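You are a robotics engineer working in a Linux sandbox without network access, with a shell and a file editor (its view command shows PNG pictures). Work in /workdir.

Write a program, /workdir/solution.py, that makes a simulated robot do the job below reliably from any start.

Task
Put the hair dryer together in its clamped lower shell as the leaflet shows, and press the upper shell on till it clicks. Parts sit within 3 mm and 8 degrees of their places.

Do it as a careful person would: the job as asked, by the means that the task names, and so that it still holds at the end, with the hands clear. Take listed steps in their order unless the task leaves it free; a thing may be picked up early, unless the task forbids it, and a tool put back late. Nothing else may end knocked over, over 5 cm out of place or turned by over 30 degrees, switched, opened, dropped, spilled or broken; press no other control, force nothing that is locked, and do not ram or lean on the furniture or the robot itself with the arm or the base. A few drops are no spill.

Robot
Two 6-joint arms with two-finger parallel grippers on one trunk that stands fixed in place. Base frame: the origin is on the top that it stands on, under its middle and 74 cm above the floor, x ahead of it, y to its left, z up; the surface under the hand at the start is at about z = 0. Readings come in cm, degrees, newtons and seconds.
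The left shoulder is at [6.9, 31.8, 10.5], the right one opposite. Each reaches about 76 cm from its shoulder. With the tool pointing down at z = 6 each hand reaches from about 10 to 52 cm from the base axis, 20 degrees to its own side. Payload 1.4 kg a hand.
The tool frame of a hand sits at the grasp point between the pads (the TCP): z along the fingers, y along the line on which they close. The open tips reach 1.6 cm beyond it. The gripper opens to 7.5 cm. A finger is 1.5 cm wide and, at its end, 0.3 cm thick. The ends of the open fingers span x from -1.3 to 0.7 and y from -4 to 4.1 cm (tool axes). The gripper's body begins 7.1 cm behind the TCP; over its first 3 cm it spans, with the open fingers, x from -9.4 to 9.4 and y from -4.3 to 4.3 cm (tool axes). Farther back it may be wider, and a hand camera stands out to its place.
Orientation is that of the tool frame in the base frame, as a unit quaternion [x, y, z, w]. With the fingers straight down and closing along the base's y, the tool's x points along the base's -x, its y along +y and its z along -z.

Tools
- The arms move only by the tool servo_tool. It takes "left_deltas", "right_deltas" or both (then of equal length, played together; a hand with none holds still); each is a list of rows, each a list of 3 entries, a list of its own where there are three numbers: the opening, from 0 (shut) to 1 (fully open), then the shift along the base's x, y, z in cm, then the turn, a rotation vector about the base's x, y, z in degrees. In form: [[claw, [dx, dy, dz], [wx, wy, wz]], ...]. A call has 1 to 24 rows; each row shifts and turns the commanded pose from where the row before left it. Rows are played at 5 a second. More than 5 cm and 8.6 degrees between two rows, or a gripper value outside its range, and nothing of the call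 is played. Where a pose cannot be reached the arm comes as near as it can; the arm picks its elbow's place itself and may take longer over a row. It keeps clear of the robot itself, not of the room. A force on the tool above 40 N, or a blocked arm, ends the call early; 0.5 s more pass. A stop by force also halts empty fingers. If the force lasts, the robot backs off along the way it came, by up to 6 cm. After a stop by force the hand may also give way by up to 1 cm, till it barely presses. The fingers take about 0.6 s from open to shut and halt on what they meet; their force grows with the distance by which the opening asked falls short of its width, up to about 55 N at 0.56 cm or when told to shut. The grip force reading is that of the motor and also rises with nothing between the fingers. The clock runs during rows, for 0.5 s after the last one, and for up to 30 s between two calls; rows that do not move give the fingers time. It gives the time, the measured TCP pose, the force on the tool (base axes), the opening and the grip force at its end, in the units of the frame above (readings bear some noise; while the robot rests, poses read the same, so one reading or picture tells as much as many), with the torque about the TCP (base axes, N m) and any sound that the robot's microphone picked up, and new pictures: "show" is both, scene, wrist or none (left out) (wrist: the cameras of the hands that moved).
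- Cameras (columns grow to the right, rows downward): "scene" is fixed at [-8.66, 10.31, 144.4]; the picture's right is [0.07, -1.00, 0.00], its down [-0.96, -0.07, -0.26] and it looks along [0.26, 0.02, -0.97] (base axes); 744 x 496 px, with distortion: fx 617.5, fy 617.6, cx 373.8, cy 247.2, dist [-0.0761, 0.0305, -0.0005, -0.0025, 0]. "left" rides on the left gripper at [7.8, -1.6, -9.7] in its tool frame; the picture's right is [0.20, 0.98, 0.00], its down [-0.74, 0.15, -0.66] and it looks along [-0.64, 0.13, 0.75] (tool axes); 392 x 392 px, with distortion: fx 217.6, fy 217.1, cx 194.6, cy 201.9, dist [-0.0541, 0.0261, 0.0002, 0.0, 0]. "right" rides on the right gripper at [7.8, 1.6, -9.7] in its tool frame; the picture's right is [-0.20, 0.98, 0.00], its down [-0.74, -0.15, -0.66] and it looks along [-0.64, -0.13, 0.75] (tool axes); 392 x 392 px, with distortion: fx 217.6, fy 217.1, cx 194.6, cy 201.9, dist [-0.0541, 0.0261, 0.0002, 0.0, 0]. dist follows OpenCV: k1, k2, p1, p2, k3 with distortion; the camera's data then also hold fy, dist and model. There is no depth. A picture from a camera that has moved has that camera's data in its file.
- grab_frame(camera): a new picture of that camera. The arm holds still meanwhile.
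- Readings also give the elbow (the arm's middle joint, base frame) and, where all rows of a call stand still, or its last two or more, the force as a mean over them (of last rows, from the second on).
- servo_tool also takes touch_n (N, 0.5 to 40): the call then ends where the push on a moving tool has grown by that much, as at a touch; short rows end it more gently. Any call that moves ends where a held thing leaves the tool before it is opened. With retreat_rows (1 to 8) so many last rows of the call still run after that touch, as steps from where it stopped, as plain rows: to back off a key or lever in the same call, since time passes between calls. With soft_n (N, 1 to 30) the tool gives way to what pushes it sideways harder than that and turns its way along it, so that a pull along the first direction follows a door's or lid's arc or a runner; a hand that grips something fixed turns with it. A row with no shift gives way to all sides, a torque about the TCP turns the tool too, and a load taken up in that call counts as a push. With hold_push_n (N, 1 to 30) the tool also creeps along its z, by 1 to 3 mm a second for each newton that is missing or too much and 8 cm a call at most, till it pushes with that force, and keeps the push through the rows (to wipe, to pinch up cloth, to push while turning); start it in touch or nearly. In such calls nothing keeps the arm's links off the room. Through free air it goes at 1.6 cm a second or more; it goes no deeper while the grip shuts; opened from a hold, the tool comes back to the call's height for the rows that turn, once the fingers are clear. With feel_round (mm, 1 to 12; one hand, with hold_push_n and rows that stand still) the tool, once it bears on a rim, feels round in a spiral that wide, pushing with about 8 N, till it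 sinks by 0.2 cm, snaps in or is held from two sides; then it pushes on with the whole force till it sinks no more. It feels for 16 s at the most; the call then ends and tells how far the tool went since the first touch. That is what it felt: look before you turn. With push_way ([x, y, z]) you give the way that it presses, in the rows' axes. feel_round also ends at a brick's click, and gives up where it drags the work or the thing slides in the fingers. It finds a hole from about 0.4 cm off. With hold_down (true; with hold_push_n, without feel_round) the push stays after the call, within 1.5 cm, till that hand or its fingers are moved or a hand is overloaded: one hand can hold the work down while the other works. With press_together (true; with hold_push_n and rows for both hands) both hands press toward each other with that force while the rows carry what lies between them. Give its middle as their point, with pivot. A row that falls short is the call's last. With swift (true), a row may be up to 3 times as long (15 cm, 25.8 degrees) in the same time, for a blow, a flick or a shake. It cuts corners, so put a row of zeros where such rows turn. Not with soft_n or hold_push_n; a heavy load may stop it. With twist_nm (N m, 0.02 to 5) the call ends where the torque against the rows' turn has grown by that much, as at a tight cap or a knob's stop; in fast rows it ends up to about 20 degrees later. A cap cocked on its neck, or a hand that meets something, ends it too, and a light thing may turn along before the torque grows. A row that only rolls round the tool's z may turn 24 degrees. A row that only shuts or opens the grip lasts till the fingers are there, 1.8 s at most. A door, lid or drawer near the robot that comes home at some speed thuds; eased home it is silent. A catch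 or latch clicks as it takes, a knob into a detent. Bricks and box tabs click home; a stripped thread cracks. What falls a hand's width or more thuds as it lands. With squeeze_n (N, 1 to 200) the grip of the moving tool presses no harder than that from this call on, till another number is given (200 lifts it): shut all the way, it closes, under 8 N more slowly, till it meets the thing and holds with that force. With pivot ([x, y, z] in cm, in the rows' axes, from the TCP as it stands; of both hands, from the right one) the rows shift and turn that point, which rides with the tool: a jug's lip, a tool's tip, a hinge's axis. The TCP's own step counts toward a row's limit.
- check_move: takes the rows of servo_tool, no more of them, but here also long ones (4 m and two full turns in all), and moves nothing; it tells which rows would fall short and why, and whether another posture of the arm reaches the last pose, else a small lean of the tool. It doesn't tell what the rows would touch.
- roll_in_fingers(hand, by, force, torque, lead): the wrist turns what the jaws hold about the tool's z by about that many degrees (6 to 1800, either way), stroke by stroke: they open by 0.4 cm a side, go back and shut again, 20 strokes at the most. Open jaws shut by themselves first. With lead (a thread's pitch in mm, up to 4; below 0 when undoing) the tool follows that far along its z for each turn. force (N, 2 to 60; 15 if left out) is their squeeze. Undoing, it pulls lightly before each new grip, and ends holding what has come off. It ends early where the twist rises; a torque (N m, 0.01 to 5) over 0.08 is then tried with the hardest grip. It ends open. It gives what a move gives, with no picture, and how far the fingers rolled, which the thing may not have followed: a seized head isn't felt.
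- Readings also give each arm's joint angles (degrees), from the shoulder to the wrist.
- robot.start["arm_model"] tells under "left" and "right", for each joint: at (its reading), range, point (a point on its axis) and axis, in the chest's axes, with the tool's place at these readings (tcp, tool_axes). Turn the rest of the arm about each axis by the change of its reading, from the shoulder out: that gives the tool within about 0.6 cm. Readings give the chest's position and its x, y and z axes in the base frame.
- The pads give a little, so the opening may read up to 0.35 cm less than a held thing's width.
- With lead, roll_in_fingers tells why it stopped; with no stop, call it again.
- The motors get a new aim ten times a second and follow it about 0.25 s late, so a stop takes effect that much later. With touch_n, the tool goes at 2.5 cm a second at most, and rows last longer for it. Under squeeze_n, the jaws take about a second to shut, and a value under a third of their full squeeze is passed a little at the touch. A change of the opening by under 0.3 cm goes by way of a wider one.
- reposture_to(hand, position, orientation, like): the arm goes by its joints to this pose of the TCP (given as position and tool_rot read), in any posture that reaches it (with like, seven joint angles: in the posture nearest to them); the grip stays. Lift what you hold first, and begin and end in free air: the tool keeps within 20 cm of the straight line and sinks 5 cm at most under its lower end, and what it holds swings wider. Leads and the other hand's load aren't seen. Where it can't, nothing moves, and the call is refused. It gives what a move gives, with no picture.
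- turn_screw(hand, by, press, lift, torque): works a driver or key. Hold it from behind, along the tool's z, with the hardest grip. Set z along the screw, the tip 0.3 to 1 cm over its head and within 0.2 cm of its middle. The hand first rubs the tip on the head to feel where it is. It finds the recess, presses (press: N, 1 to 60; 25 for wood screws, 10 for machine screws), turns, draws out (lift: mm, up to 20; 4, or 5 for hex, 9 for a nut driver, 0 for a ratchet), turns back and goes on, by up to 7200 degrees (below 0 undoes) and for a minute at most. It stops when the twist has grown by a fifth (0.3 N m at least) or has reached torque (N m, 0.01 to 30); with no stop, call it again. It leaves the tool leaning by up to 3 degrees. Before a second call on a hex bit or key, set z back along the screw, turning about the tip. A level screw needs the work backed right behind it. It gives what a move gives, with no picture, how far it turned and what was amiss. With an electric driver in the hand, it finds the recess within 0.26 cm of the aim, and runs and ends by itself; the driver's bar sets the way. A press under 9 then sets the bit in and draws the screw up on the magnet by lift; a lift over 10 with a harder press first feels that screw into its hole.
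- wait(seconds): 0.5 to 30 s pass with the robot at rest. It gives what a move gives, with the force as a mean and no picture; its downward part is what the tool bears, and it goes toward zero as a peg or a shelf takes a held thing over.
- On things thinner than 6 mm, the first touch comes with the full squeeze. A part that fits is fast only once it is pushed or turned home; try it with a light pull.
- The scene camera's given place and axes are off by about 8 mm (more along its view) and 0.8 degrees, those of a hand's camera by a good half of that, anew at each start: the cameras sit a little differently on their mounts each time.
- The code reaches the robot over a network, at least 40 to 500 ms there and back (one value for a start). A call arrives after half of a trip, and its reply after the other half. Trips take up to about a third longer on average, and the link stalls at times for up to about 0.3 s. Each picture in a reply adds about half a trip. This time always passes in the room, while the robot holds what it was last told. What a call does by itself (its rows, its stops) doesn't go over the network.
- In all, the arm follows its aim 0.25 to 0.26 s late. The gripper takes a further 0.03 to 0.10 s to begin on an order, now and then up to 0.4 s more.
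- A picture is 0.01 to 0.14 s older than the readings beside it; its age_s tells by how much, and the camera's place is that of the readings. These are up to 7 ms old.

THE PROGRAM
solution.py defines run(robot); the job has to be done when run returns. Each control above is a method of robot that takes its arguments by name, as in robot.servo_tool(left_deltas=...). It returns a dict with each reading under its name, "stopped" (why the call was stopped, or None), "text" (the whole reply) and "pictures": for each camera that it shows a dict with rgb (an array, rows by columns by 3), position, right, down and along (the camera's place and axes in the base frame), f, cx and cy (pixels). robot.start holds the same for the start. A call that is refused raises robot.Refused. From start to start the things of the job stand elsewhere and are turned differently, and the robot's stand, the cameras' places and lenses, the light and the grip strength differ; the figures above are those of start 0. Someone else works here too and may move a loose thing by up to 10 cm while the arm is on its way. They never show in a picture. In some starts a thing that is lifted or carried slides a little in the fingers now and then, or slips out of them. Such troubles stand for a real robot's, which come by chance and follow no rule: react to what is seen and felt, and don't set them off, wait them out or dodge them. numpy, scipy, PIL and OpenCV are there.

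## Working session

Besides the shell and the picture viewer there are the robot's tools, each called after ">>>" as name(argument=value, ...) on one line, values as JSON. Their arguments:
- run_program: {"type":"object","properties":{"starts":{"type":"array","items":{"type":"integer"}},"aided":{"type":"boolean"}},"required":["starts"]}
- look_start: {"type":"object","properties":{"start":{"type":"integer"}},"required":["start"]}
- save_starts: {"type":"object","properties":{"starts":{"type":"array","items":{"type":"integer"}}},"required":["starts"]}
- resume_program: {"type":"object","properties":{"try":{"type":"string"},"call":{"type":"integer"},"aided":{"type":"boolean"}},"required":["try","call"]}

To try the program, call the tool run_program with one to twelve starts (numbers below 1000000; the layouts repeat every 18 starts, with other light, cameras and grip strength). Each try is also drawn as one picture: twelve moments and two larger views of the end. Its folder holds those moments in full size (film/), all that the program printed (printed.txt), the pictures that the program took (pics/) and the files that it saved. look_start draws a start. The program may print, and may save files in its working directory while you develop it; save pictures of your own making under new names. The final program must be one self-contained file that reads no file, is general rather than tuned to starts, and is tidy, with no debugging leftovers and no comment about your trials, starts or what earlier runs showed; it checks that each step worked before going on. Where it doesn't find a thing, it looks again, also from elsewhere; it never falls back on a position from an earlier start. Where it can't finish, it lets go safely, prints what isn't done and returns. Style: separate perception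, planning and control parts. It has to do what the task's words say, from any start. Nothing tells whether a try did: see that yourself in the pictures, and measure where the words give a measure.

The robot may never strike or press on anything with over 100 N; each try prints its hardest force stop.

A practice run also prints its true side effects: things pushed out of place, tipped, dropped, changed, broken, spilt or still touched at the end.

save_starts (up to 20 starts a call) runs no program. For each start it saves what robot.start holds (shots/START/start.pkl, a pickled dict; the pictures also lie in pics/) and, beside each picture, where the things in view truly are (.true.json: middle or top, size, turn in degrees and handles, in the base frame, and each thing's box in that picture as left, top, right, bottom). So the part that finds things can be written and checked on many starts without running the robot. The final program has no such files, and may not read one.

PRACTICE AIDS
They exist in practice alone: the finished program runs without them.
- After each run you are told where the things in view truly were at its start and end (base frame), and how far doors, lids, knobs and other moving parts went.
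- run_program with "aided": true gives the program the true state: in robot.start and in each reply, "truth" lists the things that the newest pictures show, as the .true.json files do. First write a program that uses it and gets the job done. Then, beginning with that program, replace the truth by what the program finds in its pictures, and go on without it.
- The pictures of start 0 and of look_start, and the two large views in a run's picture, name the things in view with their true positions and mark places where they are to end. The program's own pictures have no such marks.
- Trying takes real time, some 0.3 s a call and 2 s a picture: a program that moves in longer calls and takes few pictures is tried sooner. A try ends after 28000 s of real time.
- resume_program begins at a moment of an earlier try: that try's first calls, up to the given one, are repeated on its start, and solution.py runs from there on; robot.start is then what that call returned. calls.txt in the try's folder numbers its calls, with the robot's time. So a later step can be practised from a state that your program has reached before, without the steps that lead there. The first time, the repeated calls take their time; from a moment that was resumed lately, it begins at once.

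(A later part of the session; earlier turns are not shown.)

```bash
cd /workdir && cat src/30_vision.py
```

```text
# ======================================================================================================================
# Perception: pictures, and fitting a shape to a picture
# ======================================================================================================================

GLARE = 250     # from here on a colour is cut off


class Lens:
    def __init__(self, data):
        self.focal = np.array([data['f'], data.get('fy', data['f'])])
        self.centre = np.array([data['cx'], data['cy']])
        self.distortion = np.array(data.get('dist', np.zeros(5)), float)
        self.size = np.array(data['rgb'].shape[1::-1])

    def _bend(self, x):
        k1, k2, p1, p2, k3 = self.distortion
        r2 = np.minimum((x * x).sum(-1, keepdims=True), 2.5)
        xy = 2 * x[..., :1] * x[..., 1:]
        return x * (1 + r2 * (k1 + r2 * (k2 + r2 * k3))) + xy * [p1, p2] + (r2 + 2 * x * x) * [p2, p1]

    def project(self, points):
        return self._bend(points[..., :2] / np.maximum(points[..., 2:], .01)) * self.focal + self.centre

    def rays(self, uv):
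        goal = x = (uv - self.centre) / self.focal
        for _ in range(5):
            x = x + goal - self._bend(x)
        return np.concatenate([x, np.ones_like(x[..., :1])], -1)

    def inside(self, uv, border=2):
        return ((uv >= border) & (uv <= self.size - 1 - border)).all(-1)

    def slopes(self, T, points):
        """Change of the points' pixels (n, 2, 6) with a twist of their frame T."""
        P = apply(T, points)
        g = np.eye(2) * (self.focal / P[:, 2:])[:, None]
        g = np.concatenate([g, -g @ P[:, :2, None] / P[:, 2:, None]], -1) @ T[:3, :3]
        return np.concatenate([g, np.cross(points[:, None], g)], -1)


def sample(image, uv):
    uv = uv.astype(np.float32)
    return cv2.remap(image, uv[..., 0], uv[..., 1], cv2.INTER_LINEAR, borderMode=cv2.BORDER_REPLICATE)


def tone_of(rgb):
    log = np.log(rgb + 12)
    return np.stack([log.mean(-1), log[..., 0] - log[..., 1], log[..., 1] - log[..., 2]], -1)


def colour_of(tone):
    log = tone[..., 1:2] * [1, 0, 0] - tone[..., 2:] * [0, 0, 1]
    return np.exp(log - log.mean(-1, keepdims=True) + tone[..., :1]) - 12


def table_tone(rgb, earlier=None):
    """The table's tone in a picture. The blue plates tell where to look for it, and what it is where it is glaring."""
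    colours = cv2.blur(rgb.astype(np.float32), (3, 3))[::3, ::3].reshape(-1, 3)
    glaring = colours.max(1) > GLARE
    tones = tone_of(colours[~glaring])
    tone = tone_of(PAINT_RGB[PAINT['table']]) if earlier is None else earlier
    blue = tones[(length(tones[:, 1:] - tone[1:] + .33) < .16) & (tones[:, 0] > 4.3)]
    if len(blue) > 200:
        tone = np.r_[np.percentile(blue[:, 0], 60) + .5, np.median(blue[:, 1:], 0) + .335]
    for _ in range(3):
        alike = tones[(length(tones[:, 1:] - tone[1:]) < .035) & (tones[:, 0] > 4.6)]
        if len(alike) > 500:
            tone = np.r_[tone[0] if glaring.sum() > len(alike) / 2 else np.percentile(alike[:, 0], 60), np.median(alike[:, 1:], 0)]
    return tone


class Picture:
    """A picture, the table's tone in it, and what is known of where it was taken."""

    def __init__(self, camera, data, table):
        self.camera, self.lens, self.raw, self.table = camera, Lens(data), data['rgb'], table
        self.pose = self.posture = self.gripper = None
        self.cover = np.full(self.raw.shape[:2], np.inf, np.float32)

    @cached_property
    def palette(self):
        """The colour of each paint in full light."""
        return colour_of(tone_of(PAINT_RGB) - tone_of(PAINT_RGB[PAINT['table']]) + self.table)

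    @cached_property
    def paints(self):
        """For each paint, how likely each pixel is to show it, from 0 to 255."""
        tones, odds = tone_of(cv2.GaussianBlur(self.raw.astype(np.float32), (0, 0), .6)), []
        for mean, spread in np.array(list(TONES.values())):
            lit = mean + self.table + np.outer([-.8, 0, .8], [spread[0], 0, 0])
            spread = (spread * [.75, 1, 1]).astype(np.float32)
            odds.append(sum((1 + np.square((tones - tone) / spread).sum(-1) / 8) ** -5.5 / (3 * spread.prod())
                            for tone in tone_of(np.minimum(colour_of(lit), 255)).astype(np.float32)))
        return np.tensordot(255 * PAINT_TONES, odds / (np.sum(odds, 0) + .5), 1).astype(np.uint8)

    def cover_with_balls(self, centres, radii):
        """Note how near the robot is in each pixel."""
        P = apply(inv(self.pose), centres)
        for k in np.argsort(-P[:, 2]):
            if P[k, 2] > 1.5 * radii[k] and length(P[k, :2]) < 2 * P[k, 2]:
                radius = 1.1 * self.lens.focal[0] * radii[k] * length(P[k]) / P[k, 2] ** 2 + 2
                cv2.circle(self.cover, self.lens.project(P[k]).astype(int), int(radius), float(P[k, 2]), -1)

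    def silhouette(self, solids, margin):
        """Mask of solids that are given in the camera's frame."""
        mask = np.zeros(self.cover.shape, np.uint8)
        for vertices, faces, _ in solids:
            uv = np.clip(self.lens.project(vertices), -3000, 3000).round().astype(np.int32)
            for face in faces[(vertices[faces, 2] > .5).all(1)]:
                cv2.fillConvexPoly(mask, uv[face], 1)
        return cv2.dilate(mask, np.ones((2 * margin + 1,) * 2, np.uint8)) > 0

    def shows(self, points):
        """Which points of the camera's frame are in the picture and not behind an arm."""
        uv = self.lens.project(points)
        column, row = np.moveaxis(np.clip(uv, 0, self.lens.size - 1).astype(int), -1, 0)
        return self.lens.inside(uv, 3) & (points[..., 2] > 2) & (points[..., 2] < self.cover[row, column])


def cast(rays, bodies, up):
    """Depth, body number, paint and light of what each ray (z = 1) meets. Bodies are (mesh, pose in the camera)."""
    triangles, marks = [], []
    for k, (mesh, T) in enumerate(bodies):
        corners, normals = apply(T, mesh.vertices)[mesh.faces], mesh.normals @ T[:3, :3].T
        front = ((normals * corners[:, 0]).sum(1) < -1e-4) & (corners[..., 2].max(1) > .5)
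        triangles.append(corners[front])
        marks.append(np.c_[np.full(front.sum(), k), mesh.paints[front], .6 + .4 * np.clip(normals[front] @ up, -.4, 1)])
    triangles, marks = np.concatenate(triangles), np.concatenate(marks)
    flat = triangles[..., :2] / np.maximum(triangles[..., 2:], 1e-3)
    low, high = flat.min(1), flat.max(1)
    inverse = inv(triangles.swapaxes(1, 2)).astype(np.float32)

    depth, met = np.full(len(rays), np.inf), np.tile([-1., PAINT['table'], 1.], (len(rays), 1))
    tile = np.floor(rays[:, :2] / .16) @ [1, 1000]
    for group in (np.flatnonzero(tile == k) for k in np.unique(tile)):
        near = np.flatnonzero(((low <= rays[group, :2].max(0)) & (high >= rays[group, :2].min(0))).all(1))
        if len(near):
            weights = inverse[near] @ rays[group].T.astype(np.float32)
            nearness = np.where(weights.min(1) >= -1e-6, weights.sum(1), 0)
            hit = nearness.max(0) > 0
            depth[group[hit]], met[group[hit]] = 1 / nearness.max(0)[hit], marks[near[nearness.argmax(0)[hit]]]
    return depth, met[:, 0].astype(int), met[:, 1].astype(int), met[:, 2]


def thinned(items, limit):
    return items[np.linspace(0, len(items) - 1, min(limit, len(items))).astype(int)]


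class Outline:
    """The points on a mesh's edges that a picture should show, with what lies `gap` pixels to either side."""

    def __init__(self, picture, mesh, T, others, gap, limit):
        self.picture = picture
        front = ((mesh.points - inv(T)[:3, 3])[:, None] * mesh.normals[mesh.sides]).sum(-1) < 0
        edge = (front[:, 0] != front[:, 1]) | mesh.sharp & front[:, 0]
        chosen = thinned(np.flatnonzero(edge & picture.shows(apply(T, mesh.points))), limit)
        self.points, self.runs = mesh.points[chosen], mesh.runs[chosen]
        P, (uv, normal, span) = apply(T, self.points), self.place(T)
        rays = np.concatenate([P / P[:, 2:], *(picture.lens.rays(uv + side * gap * normal) for side in (1, -1))])
        met = cast(rays, [(mesh, T), *others], picture.pose[2, :3])
        depth, owner, paint, light = (values.reshape(3, -1) for values in met)
        seen = ~((owner > 0) & (depth < P[:, 2] - .15)).any(0) & (depth[0] > P[:, 2] - .06) & (span > .4)
        self.points, self.runs, self.weight = self.points[seen], self.runs[seen], np.minimum(span[seen] / 3, 1.5)
        self.own, self.paint, self.light = owner[1:, seen] == 0, paint[1:, seen], light[1:, seen]

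    def place(self, T):
        """Pixel, normal and length in pixels of each piece of edge."""
        uv = self.picture.lens.project(apply(T, self.points))
        run = (self.picture.lens.project(apply(T, self.points + .05 * self.runs)) - uv) / .05
        return uv, unit(run[:, ::-1] * [1, -1]), length(run)

    def match(self, T, reach):
        """For each point: where the picture has such an edge, its normal, the trust in it and the most that can be."""
        uv, normal, _ = self.place(T)
        offsets = np.arange(-reach - 1, reach + 1.01, .5)
        across = uv[:, None] + offsets[:, None] * normal[:, None]
        rgb, gain = self.picture.raw.astype(np.float32), np.exp(5.25 - min(self.picture.table[0], 5.4))
        profile = sum(sample(rgb, across + k * normal[:, None, ::-1] * [1, -1]) for k in (-.8, .8)) / 2
        painted = np.minimum(self.picture.palette[self.paint] * self.light[..., None], 255)
        sides = np.where(self.own[..., None], painted, [profile[:, -1], profile[:, 0]])
        step, slope = gain * (sides[0] - sides[1]), gain * (profile[:, 2:] - profile[:, :-2])
        alike = (unit(slope - .5 * slope.mean(-1, keepdims=True)) * unit(step - .5 * step.mean(-1, keepdims=True))[:, None]).sum(-1)
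        strength = length(slope)
        before, peak, after = strength[:, :-2], strength[:, 1:-1], strength[:, 2:]
        clear = np.clip(peak / (.25 * length(step)[:, None] + 1e-6), 0, 1.5) * np.clip(alike[:, 1:-1] / .4 - .4, 0, 1)
        merit = (peak >= before) * (peak > after) * (peak > 3) * clear * np.exp(-.5 * (offsets[2:-2] / reach) ** 2)
        best = np.arange(len(uv)), merit.argmax(1)
        bulge = np.minimum(before[best] - 2 * peak[best] + after[best], -1e-6)
        found = offsets[2:-2][best[1]] + np.clip(.25 * (before[best] - after[best]) / bulge, -.5, .5)
        due = self.weight * (length(step) > 14) * self.own.any(0)
        trust = due * (merit[best] > .15) * np.minimum(peak[best] / 14, 1) * np.minimum(2 * clear[best], 1)
        return uv + found[:, None] * normal, normal, trust, due


class Stencil:
    """Probes that a mesh's paints should fill, on its faces and inside its outline, and should not fill outside it."""

    def __init__(self, picture, mesh, T, others):
        self.picture, self.T = picture, T
        middle = apply(T, mesh.middle)
        radius = picture.lens.focal[0] * mesh.radius / max(middle[2], mesh.radius)
        self.gap = np.clip(radius / 10, 1.2, 3.5)
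        outline = Outline(picture, mesh, T, others, self.gap, 500)
        uv, normal, _ = outline.place(T)
        differ = (PAINT_TONES[outline.paint[0]] * PAINT_TONES[outline.paint[1]]).sum(1) == 0
        side, k = np.nonzero(outline.own & (differ | ~outline.own[::-1]))
        self.size = outline.weight[k].sum()
        if len(k) < 10:
            self.size = 0
            return
        side, k = thinned(side, 120), thinned(k, 120)
        inward, weight = self.gap * normal[k] * (1 - 2 * side[:, None]), .6 * outline.weight[k] / outline.weight[k].sum()

        mesh_uv = grid(*(np.linspace(low, high, 15)[1:-1] for low, high in zip(uv.min(0), uv.max(0))))
        rays = picture.lens.rays(mesh_uv)
        depth, owner, paint, _ = cast(rays, [(mesh, T), *others], picture.pose[2, :3])
        on = np.flatnonzero(owner == 0)
        on = on[picture.shows(rays[on] * depth[on, None])]
        self.points = np.concatenate([outline.points[k]] * 2 + [apply(inv(T), rays[on] * depth[on, None])])
        self.uv = np.concatenate([uv[k] + inward, uv[k] - inward, mesh_uv[on]])
        self.paint = np.concatenate([outline.paint[side, k]] * 2 + [paint[on]])
        self.weight = np.r_[weight, -weight * differ[k], np.full(len(on), .4 / max(len(on), 1))]

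    def scores(self, uv):
        column, row = (np.clip(uv[..., k] + .5, 0, self.picture.lens.size[k] - 1).astype(int) for k in (0, 1))
        return self.picture.paints[self.paint, row, column] @ (self.weight / 255).astype(np.float32)

    def search(self, spread, rng):
        """Score and pose of the best place within a covariance, and how many pixels away that is."""
        slopes = self.picture.lens.slopes(self.T, self.points).astype(np.float32)
        values, vectors = np.linalg.eigh(spread)
        root = vectors * np.sqrt(np.maximum(values, 0))
        pixels = (slopes @ root).reshape(-1, 6).astype(np.float32)
        values, vectors = np.linalg.eigh(pixels.T @ pixels / len(self.uv))
        count = int(np.clip(8 * np.sqrt(1 + values / self.gap ** 2).prod(), 100, 5000))
        tries = np.vstack([np.zeros(6), 1.2 * rng.normal(size=(count, 6))])
        for width in (1., .7, .45, .25, None):
            moves = (tries.astype(np.float32) @ pixels.T).reshape(len(tries), -1, 2)
            scores = self.scores(self.uv.astype(np.float32) + moves)
            order = np.argsort(.004 * np.square(tries).sum(1) - scores)
            if width:
                noise = rng.normal(size=(240, 6)) / np.sqrt(2 + 3 * values / (width * self.gap) ** 2) @ vectors.T
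                tries = np.vstack([tries[order[:8]], np.tile(tries[order[:8]], (30, 1)) + noise])
        best = order[0]
        return scores[best], self.T @ twist(root @ tries[best]), length(moves[best]).mean()


@dataclass
class Fit:
    T: np.ndarray            # the mesh's pose in the camera
    information: np.ndarray  # what the picture alone says about a twist of that pose ...
    pull: np.ndarray         # ... and where it would take it
    colours: float           # how well the colours agree, up to 1
    edges: float             # share of the expected edges that are there
    size: float              # how much outline is in view
    quality: float = 0.      # both agreements against those of a good picture


def fit_edges(picture, mesh, others, T, prior, spread, reaches=(3, 2, 1.5, 1.5)):
    """Draw a pose T onto the picture's edges, against a prior pose with that covariance."""
    for k, reach in enumerate(reaches):
        if k % 2 == 0:
            outline = Outline(picture, mesh, T, others, 1.1, 2500)
            if len(outline.points) < 10:
                return None
        goal, normal, trust, due = outline.match(T, reach)
        scale = max(.5, reach / 3.3)
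        for _ in range(3):
            miss = ((goal - picture.lens.project(apply(T, outline.points))) * normal).sum(1)
            weight = trust / (scale ** 2 + miss ** 2) * min(1, 2 / np.sqrt(trust.sum() + 1e-9))
            J = (picture.lens.slopes(T, outline.points) * normal[..., None]).sum(1)
            information, pull = J.T @ (J * weight[:, None]), J.T @ (weight * miss)
            change = np.linalg.solve(spread @ information + np.eye(6), spread @ pull + untwist(inv(T) @ prior))
            T, miss, pull = T @ twist(change), miss - J @ change, pull - information @ change
    stencil = Stencil(picture, mesh, T, others)
    edges = np.minimum(1.5 * trust, due)[abs(miss) < .8].sum() / (due.sum() + 1e-9)
    return Fit(T, information, pull, stencil.scores(stencil.uv) if stencil.size else 0., edges, due.sum())


def fit_colours(picture, mesh, others, T, spread, rng):
    """Score and pose of the best match of a mesh's colours near T."""
    score = -1.
    for share in (1., .15):
        stencil = Stencil(picture, mesh, T, others)
        if not stencil.size:
            break
        score, T, pixels = stencil.search(share * spread, rng)
        if pixels < 3 * stencil.gap:
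            break
    return score, T


# ======================================================================================================================
# Perception: the filter over arms, cameras and things
# ======================================================================================================================

def camera_pose(data):
    return pose(Rotation.from_matrix(np.transpose([data['right'], data['down'], data['along']])), data['position'])


def read_pose(reply, hand):
    return pose(Rotation.from_quat(reply[f'{hand}_tool_rot']), reply[f'{hand}_position'])


def covariance(T, sigmas, held=False):
    """Covariance of a twist of T, from spreads in cm and degrees along its parent's axes and, as a seventh, about its
    own y. A held thing turns about the tool's origin, any other about its own."""
    root = adjoint(inv(T if held else shift(*-T[:3, 3]) @ T)) * np.multiply(sigmas[:6], [1, 1, 1, DEG, DEG, DEG])
    return root @ root.T + np.diag([0, 0, 0, 0, np.radians(sum(sigmas[6:])) ** 2, 0])


@dataclass
class Posture:
    """An arm's joint readings, the way each joint last moved, and the torque of gravity on it."""
    q: np.ndarray
    way: np.ndarray
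    load: np.ndarray


class Belief:
    """Extended Kalman filter. A joint is off from its reading by an offset, sag, play and a passing slack."""
    SLACK = .09

    def __init__(self, start):
        self.x, self.P = np.zeros(0), np.zeros((0, 0))
        self.index, self.origin, self.holder, self.posture = {}, {}, {}, {}
        for hand in HANDS:
            for term, sigmas in (('offset', [2.] * 6), ('sag', [0, .12, .15, .6, .6, .6]), ('play', [.15] * 6),
                                 ('slack', [self.SLACK] * 6), ('stand', [.2, .2, .3])):
                self._reset((hand, term), np.diag(np.square(sigmas)))
            mount = inv(read_pose(start, hand)) @ camera_pose(start['pictures'][hand])
            self.put((hand, 'mount'), mount, [.5, .5, .5, .6, .6, .6])
        self.put('scene', camera_pose(start['pictures']['scene']), [.8, .8, 1.2, .7, .7, .7])

    def _reset(self, key, spread):
        if key not in self.index:
            self.index[key] = np.arange(len(spread)) + len(self.x)
            self.x, self.P = np.pad(self.x, (0, len(spread))), np.pad(self.P, (0, len(spread)))
        at = self.index[key]
        self.x[at], self.P[at], self.P[:, at] = 0, 0, 0
        self.P[np.ix_(at, at)] = spread

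    def put(self, key, T, sigmas, holder=None):
        """Start afresh with a body at T, on the table or in a hand."""
        self._reset(key, covariance(T, sigmas, holder))
        self.origin[key], self.holder[key] = T, holder

    def spread(self, key, sigmas):
        return covariance(self.local(key), sigmas, self.holder[key])

    def loosen(self, key, sigmas):
        """Allow for a body having moved by about that much along its parent's axes."""
        self.P[np.ix_(self.index[key], self.index[key])] += self.spread(key, sigmas)

    def read(self, hand, q):
        old = self.posture.get(hand)
        way = np.clip(old.way + (q - old.q) / .25, -1, 1) if old else np.zeros(6)
        self.assume(hand, Posture(q, way, gravity_torques(hand, q)))

    def assume(self, hand, posture):
        change = abs(posture.q - self.posture.get(hand, posture).q)
        at, kept = self.index[hand, 'slack'], np.exp(-change / 6 - change.max() / 30)
        self.x[at] *= kept
        self.P[at] *= kept[:, None]
        self.P[:, at] *= kept
        self.P[at, at] += self.SLACK ** 2 * (1 - kept ** 2)
        self.posture[hand] = posture

    def _value(self, key, x):
        return (self.x if x is None else x)[..., self.index[key]]

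    def joint_error(self, hand, load, x=None):
        offset, sag, play, slack = (self._value((hand, term), x) for term in ('offset', 'sag', 'play', 'slack'))
        return offset + sag * load + play * self.posture[hand].way + slack

    def joints(self, hand, x=None):
        return self.posture[hand].q + self.joint_error(hand, self.posture[hand].load, x)

    def tool(self, hand, x=None):
        return shift(*np.moveaxis(self._value((hand, 'stand'), x), -1, 0)) @ tool_pose(hand, self.joints(hand, x))

    def readings_for(self, hand, T):
        """The joint readings at which the tool truly is at T."""
        q = joint_angles(hand, shift(*-self._value((hand, 'stand'), None)) @ T)
        return q - self.joint_error(hand, gravity_torques(hand, q))

    def local(self, key, x=None):
        return self.origin[key] @ twist(self._value(key, x))

    def body(self, key, x=None):
        return self.tool(self.holder[key], x) @ self.local(key, x) if self.holder[key] else self.local(key, x)

    def camera(self, name, x=None):
        return self.tool(name, x) @ self.local((name, 'mount'), x) if name in HANDS else self.local(name, x)

    def linearise(self, relation):
        """A pose that depends on the state, and the change of its twist with the state."""
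        T = relation(self.x)
        return T, untwist(inv(T) @ relation(self.x + 1e-4 * np.eye(len(self.x)))).T * 1e4

    def predict(self, relation):
        T, G = self.linearise(relation)
        return T, G @ self.P @ G.T

    def absorb(self, relation, T, information, pull=np.zeros(6)):
        """Take in a measurement of such a pose."""
        before = self.x
        for _ in range(2):
            predicted, G = self.linearise(relation)
            gain = self.P @ G.T @ inv(np.eye(6) + information @ G @ self.P @ G.T)
            self.x = before + gain @ (pull - information @ (untwist(inv(T) @ predicted) - G @ (self.x - before)))
        self.P = self.P - gain @ information @ G @ self.P
        self.P = (self.P + self.P.T) / 2

    def hand_over(self, key, holder):
        """From now on a body moves with that hand, or with none."""
        T, G = self.linearise(lambda x: inv(self.tool(holder, x)) @ self.body(key, x) if holder else self.body(key, x))
        change = np.eye(len(self.x))
        change[self.index[key]] = G
        self.P, self.x[self.index[key]] = change @ self.P @ change.T, 0
        self.origin[key], self.holder[key] = T, holder
```

```bash
cd /workdir && cat src/40_world.py
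```

```text
# ======================================================================================================================
# Perception: finding things and keeping track of them
# ======================================================================================================================

def rated_fit(picture, thing, others, T, prior, spread):
    fit = fit_edges(picture, thing.mesh, others, T, prior, spread)
    if fit:
        fit.quality = np.sqrt(max(fit.colours, 0) * fit.edges) / thing.clarity
    return fit


def top_probes(thing, rest):
    """Points, paints and weights that tell a thing from above: its upper faces, and a rim where it is not."""
    corners = apply(rest, thing.mesh.vertices)
    step = np.clip(thing.mesh.radius / 25, .2, .6)
    xs, ys = (np.arange(low - 2, high + 2, step) for low, high in zip(corners.min(0)[:2], corners.max(0)[:2]))
    xy, height = grid(xs, ys), 2000.
    rays = np.c_[xy * [-1, 1] / height, np.ones(len(xy))]
    depth, owner, paint, _ = cast(rays, [(thing.mesh, inv(shift(z=height) @ DOWN) @ rest)], np.array([0, 0, -1]))
    away, nearest = distance_transform_edt((owner < 0).reshape(len(xs), -1), step, return_indices=True)
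    away, nearest = away.ravel(), (nearest[0] * len(ys) + nearest[1]).ravel()
    groups = [np.flatnonzero((owner == 0) & (paint == k)) for k in np.unique(paint[owner == 0])]
    shares = np.sqrt([len(group) for group in groups])
    groups = [thinned(group, 1 + int(130 * share / shares.sum())) for group, share in zip(groups, shares)]
    inside, rim = np.concatenate(groups), thinned(np.flatnonzero((away > 1.1) & (away < 1.9)), 60)
    chosen = np.r_[inside, rim]
    weights = np.r_[np.full(len(inside), 1 / len(inside)), np.full(len(rim), -.8 / len(rim))]
    return np.c_[xy[chosen], height - depth[nearest[chosen]]], paint[nearest[chosen]], weights


class TopView:
    """Pictures laid over one another on level planes. Masked pixels are left out."""
    CELL, PAD = .5, 64
    XS, YS = np.arange(-16, 100, CELL), np.arange(-70, 90, CELL)
    CELLS = grid(XS, YS).reshape(len(XS), len(YS), 2)
    LEVELS = np.array([.3, 1.8, 3.2, 4.6, 6.5, 10, 14, 18, 22])

    def __init__(self, pictures, masks):
        self.pictures, self.masks, self.layers = pictures, masks, {}

    def layer(self, level):
        """For each paint, its share in each cell; and how well each cell has been seen."""
        if level not in self.layers:
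            cells = np.insert(self.CELLS, 2, self.LEVELS[level], -1)
            total, seen = np.zeros((len(PAINTS), *cells.shape[:2]), np.float32), np.zeros(cells.shape[:2], np.float32)
            for picture, mask in zip(self.pictures, self.masks):
                P = apply(inv(picture.pose), cells)
                uv = picture.lens.project(P).astype(np.float32)
                fineness = picture.lens.focal[0] * (picture.pose[2, 3] - cells[..., 2]) / np.square(P).sum(-1)
                weight = picture.shows(P) * (sample(mask.astype(np.uint8), uv) == 0) * np.clip(fineness, 0, 8) ** 2
                total += np.array([sample(paint, uv) for paint in picture.paints]) * weight.astype(np.float32)
                seen += weight
            self.layers[level] = (total / (seen + .3)).astype(np.uint8), seen
        return self.layers[level]

    def share(self, paint):
        return self.layer(0)[0][PAINT[paint]] / 255

    def spots(self, level, paint, size):
        """A paint's share without the areas that are wider than that."""
        shares, seen = self.layer(level)
        areas = np.where(seen > .5, shares[paint] / (1 - .3 / (seen + .31)), 255).astype(np.float32)
        areas = cv2.morphologyEx(areas, cv2.MORPH_OPEN, np.ones((int(max(size, 8) / self.CELL) | 1,) * 2, np.uint8))
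        return np.maximum(shares[paint] - areas, 0)

    def matches(self, thing, rest, allowed, count):
        """The places where a thing matches best: (score, pose), the best first."""
        points, paints, weights = top_probes(thing, rest)
        levels = abs(points[:, 2:] - self.LEVELS).argmin(1)
        maps = {key: np.pad(self.spots(*key, 2.4 * thing.mesh.radius), self.PAD) for key in set(zip(levels, paints))}
        yaws = np.linspace(0, 360, int(np.clip(4 * thing.mesh.radius, 8, 60)), endpoint=False)
        best, best_yaw = np.full(allowed.shape, -1, np.float32), np.zeros(allowed.shape)
        for yaw in yaws:
            score = np.zeros_like(best)
            offsets = np.round(apply(rz(yaw), points)[:, :2] / self.CELL).astype(int) + self.PAD
            for (i, j), level, paint, weight in zip(offsets, levels, paints, weights):
                cv2.scaleAdd(maps[level, paint][i:i + len(self.XS), j:j + len(self.YS)], weight / 255, score, score)
            best_yaw[score > best] = yaw
            best = np.maximum(best, score)
        best, found = np.where(allowed, best, -1), []
        for _ in range(count):
            at = np.unravel_index(best.argmax(), best.shape)
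            found.append((float(best[at]), shift(*self.CELLS[at]) @ rz(best_yaw[at]) @ rest))
            best[length(self.CELLS - self.CELLS[at]) < max(3, thing.mesh.radius / 2)] = -1
        return found


class World:
    """What the robot knows: the filter, the things in it, the top view and the room that is free of walls."""
    GOOD, SURE = .6, .85       # qualities of a fit that is believed, and of one that ends a search

    def __init__(self, start):
        self.belief, self.rng = Belief(start), np.random.default_rng(0)
        self.known, self.survey, self.overview, self.inland = [], [], None, None
        self.opening, self.widths, self.tones = {}, {}, {}
        self.read(start)
        self.footing = np.vstack([self.balls(hand)[0][:, :2] for hand in HANDS] + [[(-35, -38), (-35, 38)]])
        self.walls = ConvexHull(self.footing).equations

    def read(self, reply):
        for hand in HANDS:
            self.belief.read(hand, joint_angles(hand, read_pose(reply, hand)))
            self.opening[hand] = reply[f'{hand}_opening']

    def pose(self, thing):
        return self.belief.body(thing.name)

    def put(self, thing, T, sigmas, holder=None):
        self.belief.put(thing.name, T, sigmas, holder)
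        if thing not in self.known:
            self.known.append(thing)

    def forget(self, thing):
        self.known = [other for other in self.known if other is not thing]

    def tie(self, thing, anchor, offset, sigmas):
        """Put a thing at about that offset from another."""
        self.put(thing, self.pose(anchor) @ offset, [9, 9, 9, 30, 30, 30])
        self.belief.absorb(lambda x: inv(self.belief.body(anchor.name, x)) @ self.belief.body(thing.name, x),
                           offset, inv(covariance(offset, sigmas)))

    def holder(self, thing):
        return self.belief.holder[thing.name] if thing in self.known else None

    def in_dryer(self, part):
        return inv(self.pose(LOWER_SHELL)) @ self.pose(part)

    def held(self, hand):
        return next((thing for thing in self.known if self.belief.holder[thing.name] == hand), None)

    def blocks(self, but=()):
        return STAND + [block.placed(self.pose(thing)) for thing in self.known
                        if thing not in but and not self.belief.holder[thing.name] for block in thing.blocks]

    def balls(self, hand):
        return robot_balls(hand, self.belief.joints(hand), self.opening[hand])

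    def support(self, xy, radius):
        """Height of the table or of the plate that lies on it there, and whether that is all even."""
        point = np.r_[xy, TRAY_Z / 2]
        if min(block.distance(np.r_[xy, z]) for block in self.blocks(but=PARTS) for z in (2., 4.)) < radius / 2:
            return PLATE_Z, False
        for thing, z in ((LOWER_SHELL, PLATE_Z), (RACK, TRAY_Z)):
            if thing in self.known:
                plate = thing.blocks[0].placed(self.pose(thing))
                beyond = (abs(apply(inv(plate.T), point)) - plate.half)[:2].max()
                if beyond < radius:
                    return z * (beyond < 0), beyond < -radius
        near = length(TopView.CELLS - xy)
        ring = (near > radius / 2) & (near < radius + 1.5)
        blue, table = (self.overview.share(paint)[ring].sum() + 1e-6 for paint in ('blue', 'table'))
        return TRAY_Z * (blue > table), min(blue, table) < .15 * max(blue, table)

    # ---- pictures

    def picture(self, camera, data):
        self.tones[camera] = table_tone(data['rgb'], self.tones.get(camera))
        picture = Picture(camera, data, self.tones[camera])
        picture.pose = self.belief.camera(camera)
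        sets = [POST_BALLS.T[:3].T, POST_BALLS[:, 3]], *([values[:ARM_BALL_COUNT if hand == camera else None]
                                                          for values in self.balls(hand)] for hand in HANDS)
        picture.cover_with_balls(*map(np.concatenate, zip(*sets)))
        if camera in HANDS:
            picture.posture, picture.gripper = self.belief.posture[camera], gripper_mesh(camera, self.opening[camera])
        return picture

    @contextmanager
    def at(self, picture):
        """Go back to the posture in which a picture was taken."""
        now = self.belief.posture.get(picture.camera)
        if now:
            self.belief.assume(picture.camera, picture.posture)
        picture.pose = self.belief.camera(picture.camera)
        yield
        picture.pose = self.belief.camera(picture.camera)
        if now:
            self.belief.assume(picture.camera, now)

    def bodies(self, picture, but=None):
        """Meshes and poses, in the camera's frame, of all that may hide something in a picture."""
        bodies = [(thing.mesh, inv(picture.pose) @ self.pose(thing)) for thing in self.known if thing is not but]
        if picture.gripper:
            bodies.append((picture.gripper, inv(self.belief.local((picture.camera, 'mount')))))
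        return bodies

    def beside(self, picture, thing, T):
        """Those of the bodies that lie in the same direction as a thing at T."""
        def cone(mesh, at):
            middle = apply(at, mesh.middle)
            return unit(middle), np.arcsin(mesh.radius / length(middle)) if length(middle) > mesh.radius else np.pi
        axis, angle = cone(thing.mesh, T)
        return [body for body in self.bodies(picture, thing)
                if np.arccos(np.clip(cone(*body)[0] @ axis, -1, 1)) < angle + cone(*body)[1] + .1]

    def top_view(self, pictures, but=()):
        """The top view without the robot's hands and the known things. Plates stay in it, as things may lie on them."""
        masks = []
        for picture in pictures:
            with self.at(picture):
                shown = [thing.mesh for thing in but]
                solids = [solid for mesh, T in self.bodies(picture) if mesh not in shown for solid in moved(T, *mesh.solids)
                          if solid[2] != PAINT['blue']]
                masks.append(picture.silhouette(solids, 4) | (picture.raw.min(-1) > GLARE))
        return TopView(pictures, masks)

    def map_room(self):
        """Bring the top view up to date. There is no wall where there is table."""
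        self.overview = self.top_view(self.survey, but=PARTS)
        table = (self.overview.share('table') > .6).astype(np.uint8)
        table = cv2.morphologyEx(table, cv2.MORPH_OPEN, cv2.getStructuringElement(cv2.MORPH_ELLIPSE, (11, 11))) > 0
        self.walls = ConvexHull(np.vstack([self.footing, TopView.CELLS[table]])).equations
        edges = ConvexHull(np.vstack([[(3, -40), (3, 40), (10, 0)], TopView.CELLS[table]])).equations
        self.inland = -(TopView.CELLS @ edges[:, :2].T + edges[:, 2]).max(-1)

    def wall_distance(self, points):
        return -(points[..., :2] @ self.walls[:, :2].T + self.walls[:, 2]).max(-1)

    # ---- fitting

    def calibrate(self, picture):
        """Find how a hand's camera sits from the fingers in its picture."""
        def relation(x):
            return inv(self.belief.local((picture.camera, 'mount'), x))
        T, spread = self.belief.predict(relation)
        fit = fit_edges(picture, picture.gripper, [], fit_colours(picture, picture.gripper, [], T, spread, self.rng)[1], T, spread)
        if fit and fit.edges > .5:
            self.belief.absorb(relation, fit.T, fit.information, fit.pull)
        return bool(fit and fit.edges > .5)

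    def relation(self, picture, thing):
        return lambda x: inv(self.belief.camera(picture.camera, x)) @ self.belief.body(thing.name, x)

    def fit(self, picture, thing, T, spread):
        others = self.beside(picture, thing, T)
        return rated_fit(picture, thing, others, fit_colours(picture, thing.mesh, others, T, spread, self.rng)[1], T, spread)

    def track(self, picture, thing, leeway=None):
        """Refine a known thing's pose from a picture. With a leeway, also try whether it has moved by that much."""
        with self.at(picture):
            relation = self.relation(picture, thing)
            T, spread = self.belief.predict(relation)
            fit = self.fit(picture, thing, T, spread)
            if leeway:
                wide = self.fit(picture, thing, T, spread + self.belief.spread(thing.name, leeway))
                if wide and wide.quality > max(self.GOOD, (fit.quality if fit else 0) + .1):
                    self.belief.loosen(thing.name, leeway)
                    fit = wide
            if not fit or fit.quality < self.GOOD or fit.size < 8:
                return None
            self.belief.absorb(relation, fit.T, fit.information, fit.pull)
            return fit

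    def direction(self, picture, part):
        """The area in a picture that speaks for a part's direction, less that which speaks for the opposite one."""
        with self.at(picture):
            T = inv(picture.pose) @ self.pose(part)
            others = self.beside(picture, part, T)
        step = part.mesh.radius / 25
        points = T[:3, 3] + np.insert(grid(*[np.arange(-32, 33) * step] * 2), 2, 0, 1)
        points = points[picture.shows(points)]
        column, row = (picture.lens.project(points) + .5).astype(int).T
        own, opposite = (cast(points / points[:, 2:], [(part.mesh, T @ rz(yaw)), *others], picture.pose[2, :3])[2] for yaw in (0, 180))
        telling = (PAINT_TONES[own] * PAINT_TONES[opposite]).sum(1) == 0
        return (picture.paints[own, row, column] / 255 - picture.paints[opposite, row, column] / 255)[telling].sum() * step ** 2

    def guesses(self, picture, thing, poses, sigmas, count):
        """Quality and base pose of the best fits from some poses, the best first."""
        trials = []
        with self.at(picture):
            camera, doubt = self.belief.predict(partial(self.belief.camera, picture.camera))
            for T in poses:
                seen = inv(camera) @ T
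                carry = adjoint(inv(seen))
                spread, others = covariance(T, sigmas) + carry @ doubt @ carry.T, self.beside(picture, thing, seen)
                trials.append((*fit_colours(picture, thing.mesh, others, seen, spread, self.rng), seen, spread, others))
            fits = [rated_fit(picture, thing, others, found, seen, spread)
                    for _, found, seen, spread, others in sorted(trials, key=lambda trial: -trial[0])[:count]]
        return sorted([(fit.quality, camera @ fit.T, fit) for fit in fits if fit and fit.size > 8], key=lambda guess: -guess[0])

    def adopt(self, picture, thing, T, fit, sigmas):
        self.put(thing, T, sigmas)
        with self.at(picture):
            self.belief.absorb(self.relation(picture, thing), fit.T, fit.information, fit.pull)

    def best_pictures(self, pictures, thing, T):
        """Those of the pictures that show a thing at T, the best first."""
        merits = []
        for picture in pictures:
            P = apply(inv(picture.pose) @ T, thinned(thing.mesh.points, 100))
            shown = picture.shows(P) & (P[:, 1] < (0 if picture.gripper else np.inf))
            merits.append(shown.mean() ** 2 * picture.lens.focal[0] / length(P).mean())
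        return [pictures[k] for k in np.argsort(merits)[::-1] if merits[k] > 1]

    def locate_fixed(self, thing, likeness=None, hints=()):
        """Find the fixture, the rack or the leaflet in the survey."""
        likeness, found = likeness or thing, []
        matches = self.top_view(self.survey).matches(likeness, shift(), np.ones(TopView.CELLS.shape[:2], bool), 3)
        for T in [T for _, T in matches] + list(hints):
            for picture in self.best_pictures(self.survey, thing, T)[:2]:
                found += [(*guess, picture) for guess in self.guesses(picture, likeness, [T], [2, 2, .03, .05, .05, 4], 1)]
        if found:
            quality, T, fit, picture = max(found, key=lambda guess: guess[0])
            if quality > self.GOOD:
                self.adopt(picture, thing, upright(T, 0.), fit, [4, 4, .03, .05, .05, 6])

    def study_survey(self):
        """Find the fixed things that are still missing, and with them the room."""
        if LOWER_SHELL not in self.known:
            self.locate_fixed(LOWER_SHELL)
        if RACK not in self.known:
            self.locate_fixed(RACK, FULL_RACK)
            for part in DISC_PARTS * (RACK in self.known):
                self.tie(part, RACK, DISCS[part.name][0], [.1, .1, .05, 2, .1, 1])
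        if LEAFLET not in self.known:
            behind = [upright(self.pose(LOWER_SHELL), 0) @ shift(11, y) for y in (-4, 0, 4) if LOWER_SHELL in self.known]
            self.locate_fixed(LEAFLET, hints=behind)
        self.map_room()

    def candidates(self, part, pictures, near=None):
        """Places where a loose part may lie, by all the pictures together and by the last one alone."""
        cells, fixed = np.insert(TopView.CELLS, 2, .3, -1), [block.placed(self.pose(LEAFLET)) for block in LEAFLET.blocks
                                                              if LEAFLET in self.known]
        allowed = np.min([block.distance(cells) for block in STAND + fixed] + [self.inland], 0) > min(part.mesh.radius / 2, 3)
        if near is not None:
            allowed &= length(TopView.CELLS - near[:2]) < 13 + part.mesh.radius / 2
        places = []
        for group in [pictures] + [pictures[-1:]] * (len(pictures) > 1):
            matches = self.top_view(group).matches(part, part.rests[0], allowed, 3)
            places += [part.middle(T) for score, T in matches if score > max(.1, .6 * matches[0][0])]
        places += [] if near is None else [near]
        return [place for k, place in enumerate(places) if all(length(place - earlier) > 1.2 for earlier in places[:k])]

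    def best_guess(self, pictures, part, poses, sigmas):
        """The best fit from some poses: its quality in all the pictures, the pose it came from and its fit to the first."""
        best = 0., None, None
        for quality, T, fit in self.guesses(pictures[0], part, poses, sigmas, 5)[:3]:
            others = [self.guesses(picture, part, [T], [.3, .3, .2, 1, 1, 3], 1) for picture in pictures[1:]]
            quality = np.mean([quality] + [guess[0][0] if guess else quality - .15 for guess in others])
            if quality > best[0]:
                start = min(poses, key=lambda pose: length(difference(pose, T)[3:]))
                best = quality, shift(*(T - start)[:2, 3]) @ start, fit
        return best

    def lying(self, part, xy, rests):
        """Poses in which a part may lie at a place, and how far it may be from one of them."""
        z, even = self.support(xy, min(part.mesh.radius, 2.5))
        poses = [shift(*(xy - part.middle(rz(yaw) @ rest)[:2]), z) @ rz(yaw) @ rest
                 for rest in rests for yaw in np.arange(0, 180 if part.reversible else 360, 30)]
        return poses, [.6, .6, *([.05, 1, 1] if even else [.3, 6, 6]), 12, 12 * part.round]

    def recognise(self, part, pictures, near=None, hints=()):
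        """Look for a loose part in some pictures and take it in. Hints are poses in which it may well be.
        Gives the quality of the find, or 0."""
        self.forget(part)
        places, best = self.candidates(part, pictures, near), (self.GOOD, )
        trials = [(-.03, *self.lying(part, place[:2], part.rests[:1])) for place in places]
        trials += [(0., [T], [.4, .4, .3, 5, 5, 5, 12 * part.round]) for T in hints]
        trials += [(-.07, *self.lying(part, place[:2], part.rests[1:])) for place in places if part.rests[1:]]
        for bonus, poses, sigmas in trials:
            chosen = self.best_pictures(pictures, part, poses[0])[:2]
            if chosen and best[0] < self.SURE + .1:
                quality, T, fit = self.best_guess(chosen, part, poses, sigmas)
                if quality + bonus > best[0]:
                    best = quality + bonus, chosen, T, fit, np.multiply(sigmas, [6, 6, 1, 1, 1, 2.5, 1])
        if len(best) == 1:
            return 0.
        quality, (first, *others), *guess = best
        self.adopt(first, part, *guess)
        for picture in others:
            self.track(picture, part)
        return quality

    def settle_direction(self, part, pictures):
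        """Turn a part end for end if the pictures say so. Tells whether they leave no doubt."""
        evidence = sum(self.direction(picture, part) for picture in pictures) if part.lookalike else np.inf
        if evidence < 0:
            self.put(part, self.pose(part) @ rz(180), [.5, .5, .2, 3, 3, 5])
            for picture in pictures:
                self.track(picture, part)
        return abs(evidence) > 1

    def touch_down(self, part, z):
        """Take in that a held part has come to rest with its origin at that height."""
        T = shift(z=z - self.pose(part)[2, 3]) @ self.pose(part)
        self.belief.absorb(partial(self.belief.body, part.name), T, inv(covariance(T, [50, 50, .1, 500, 500, 500])))
```

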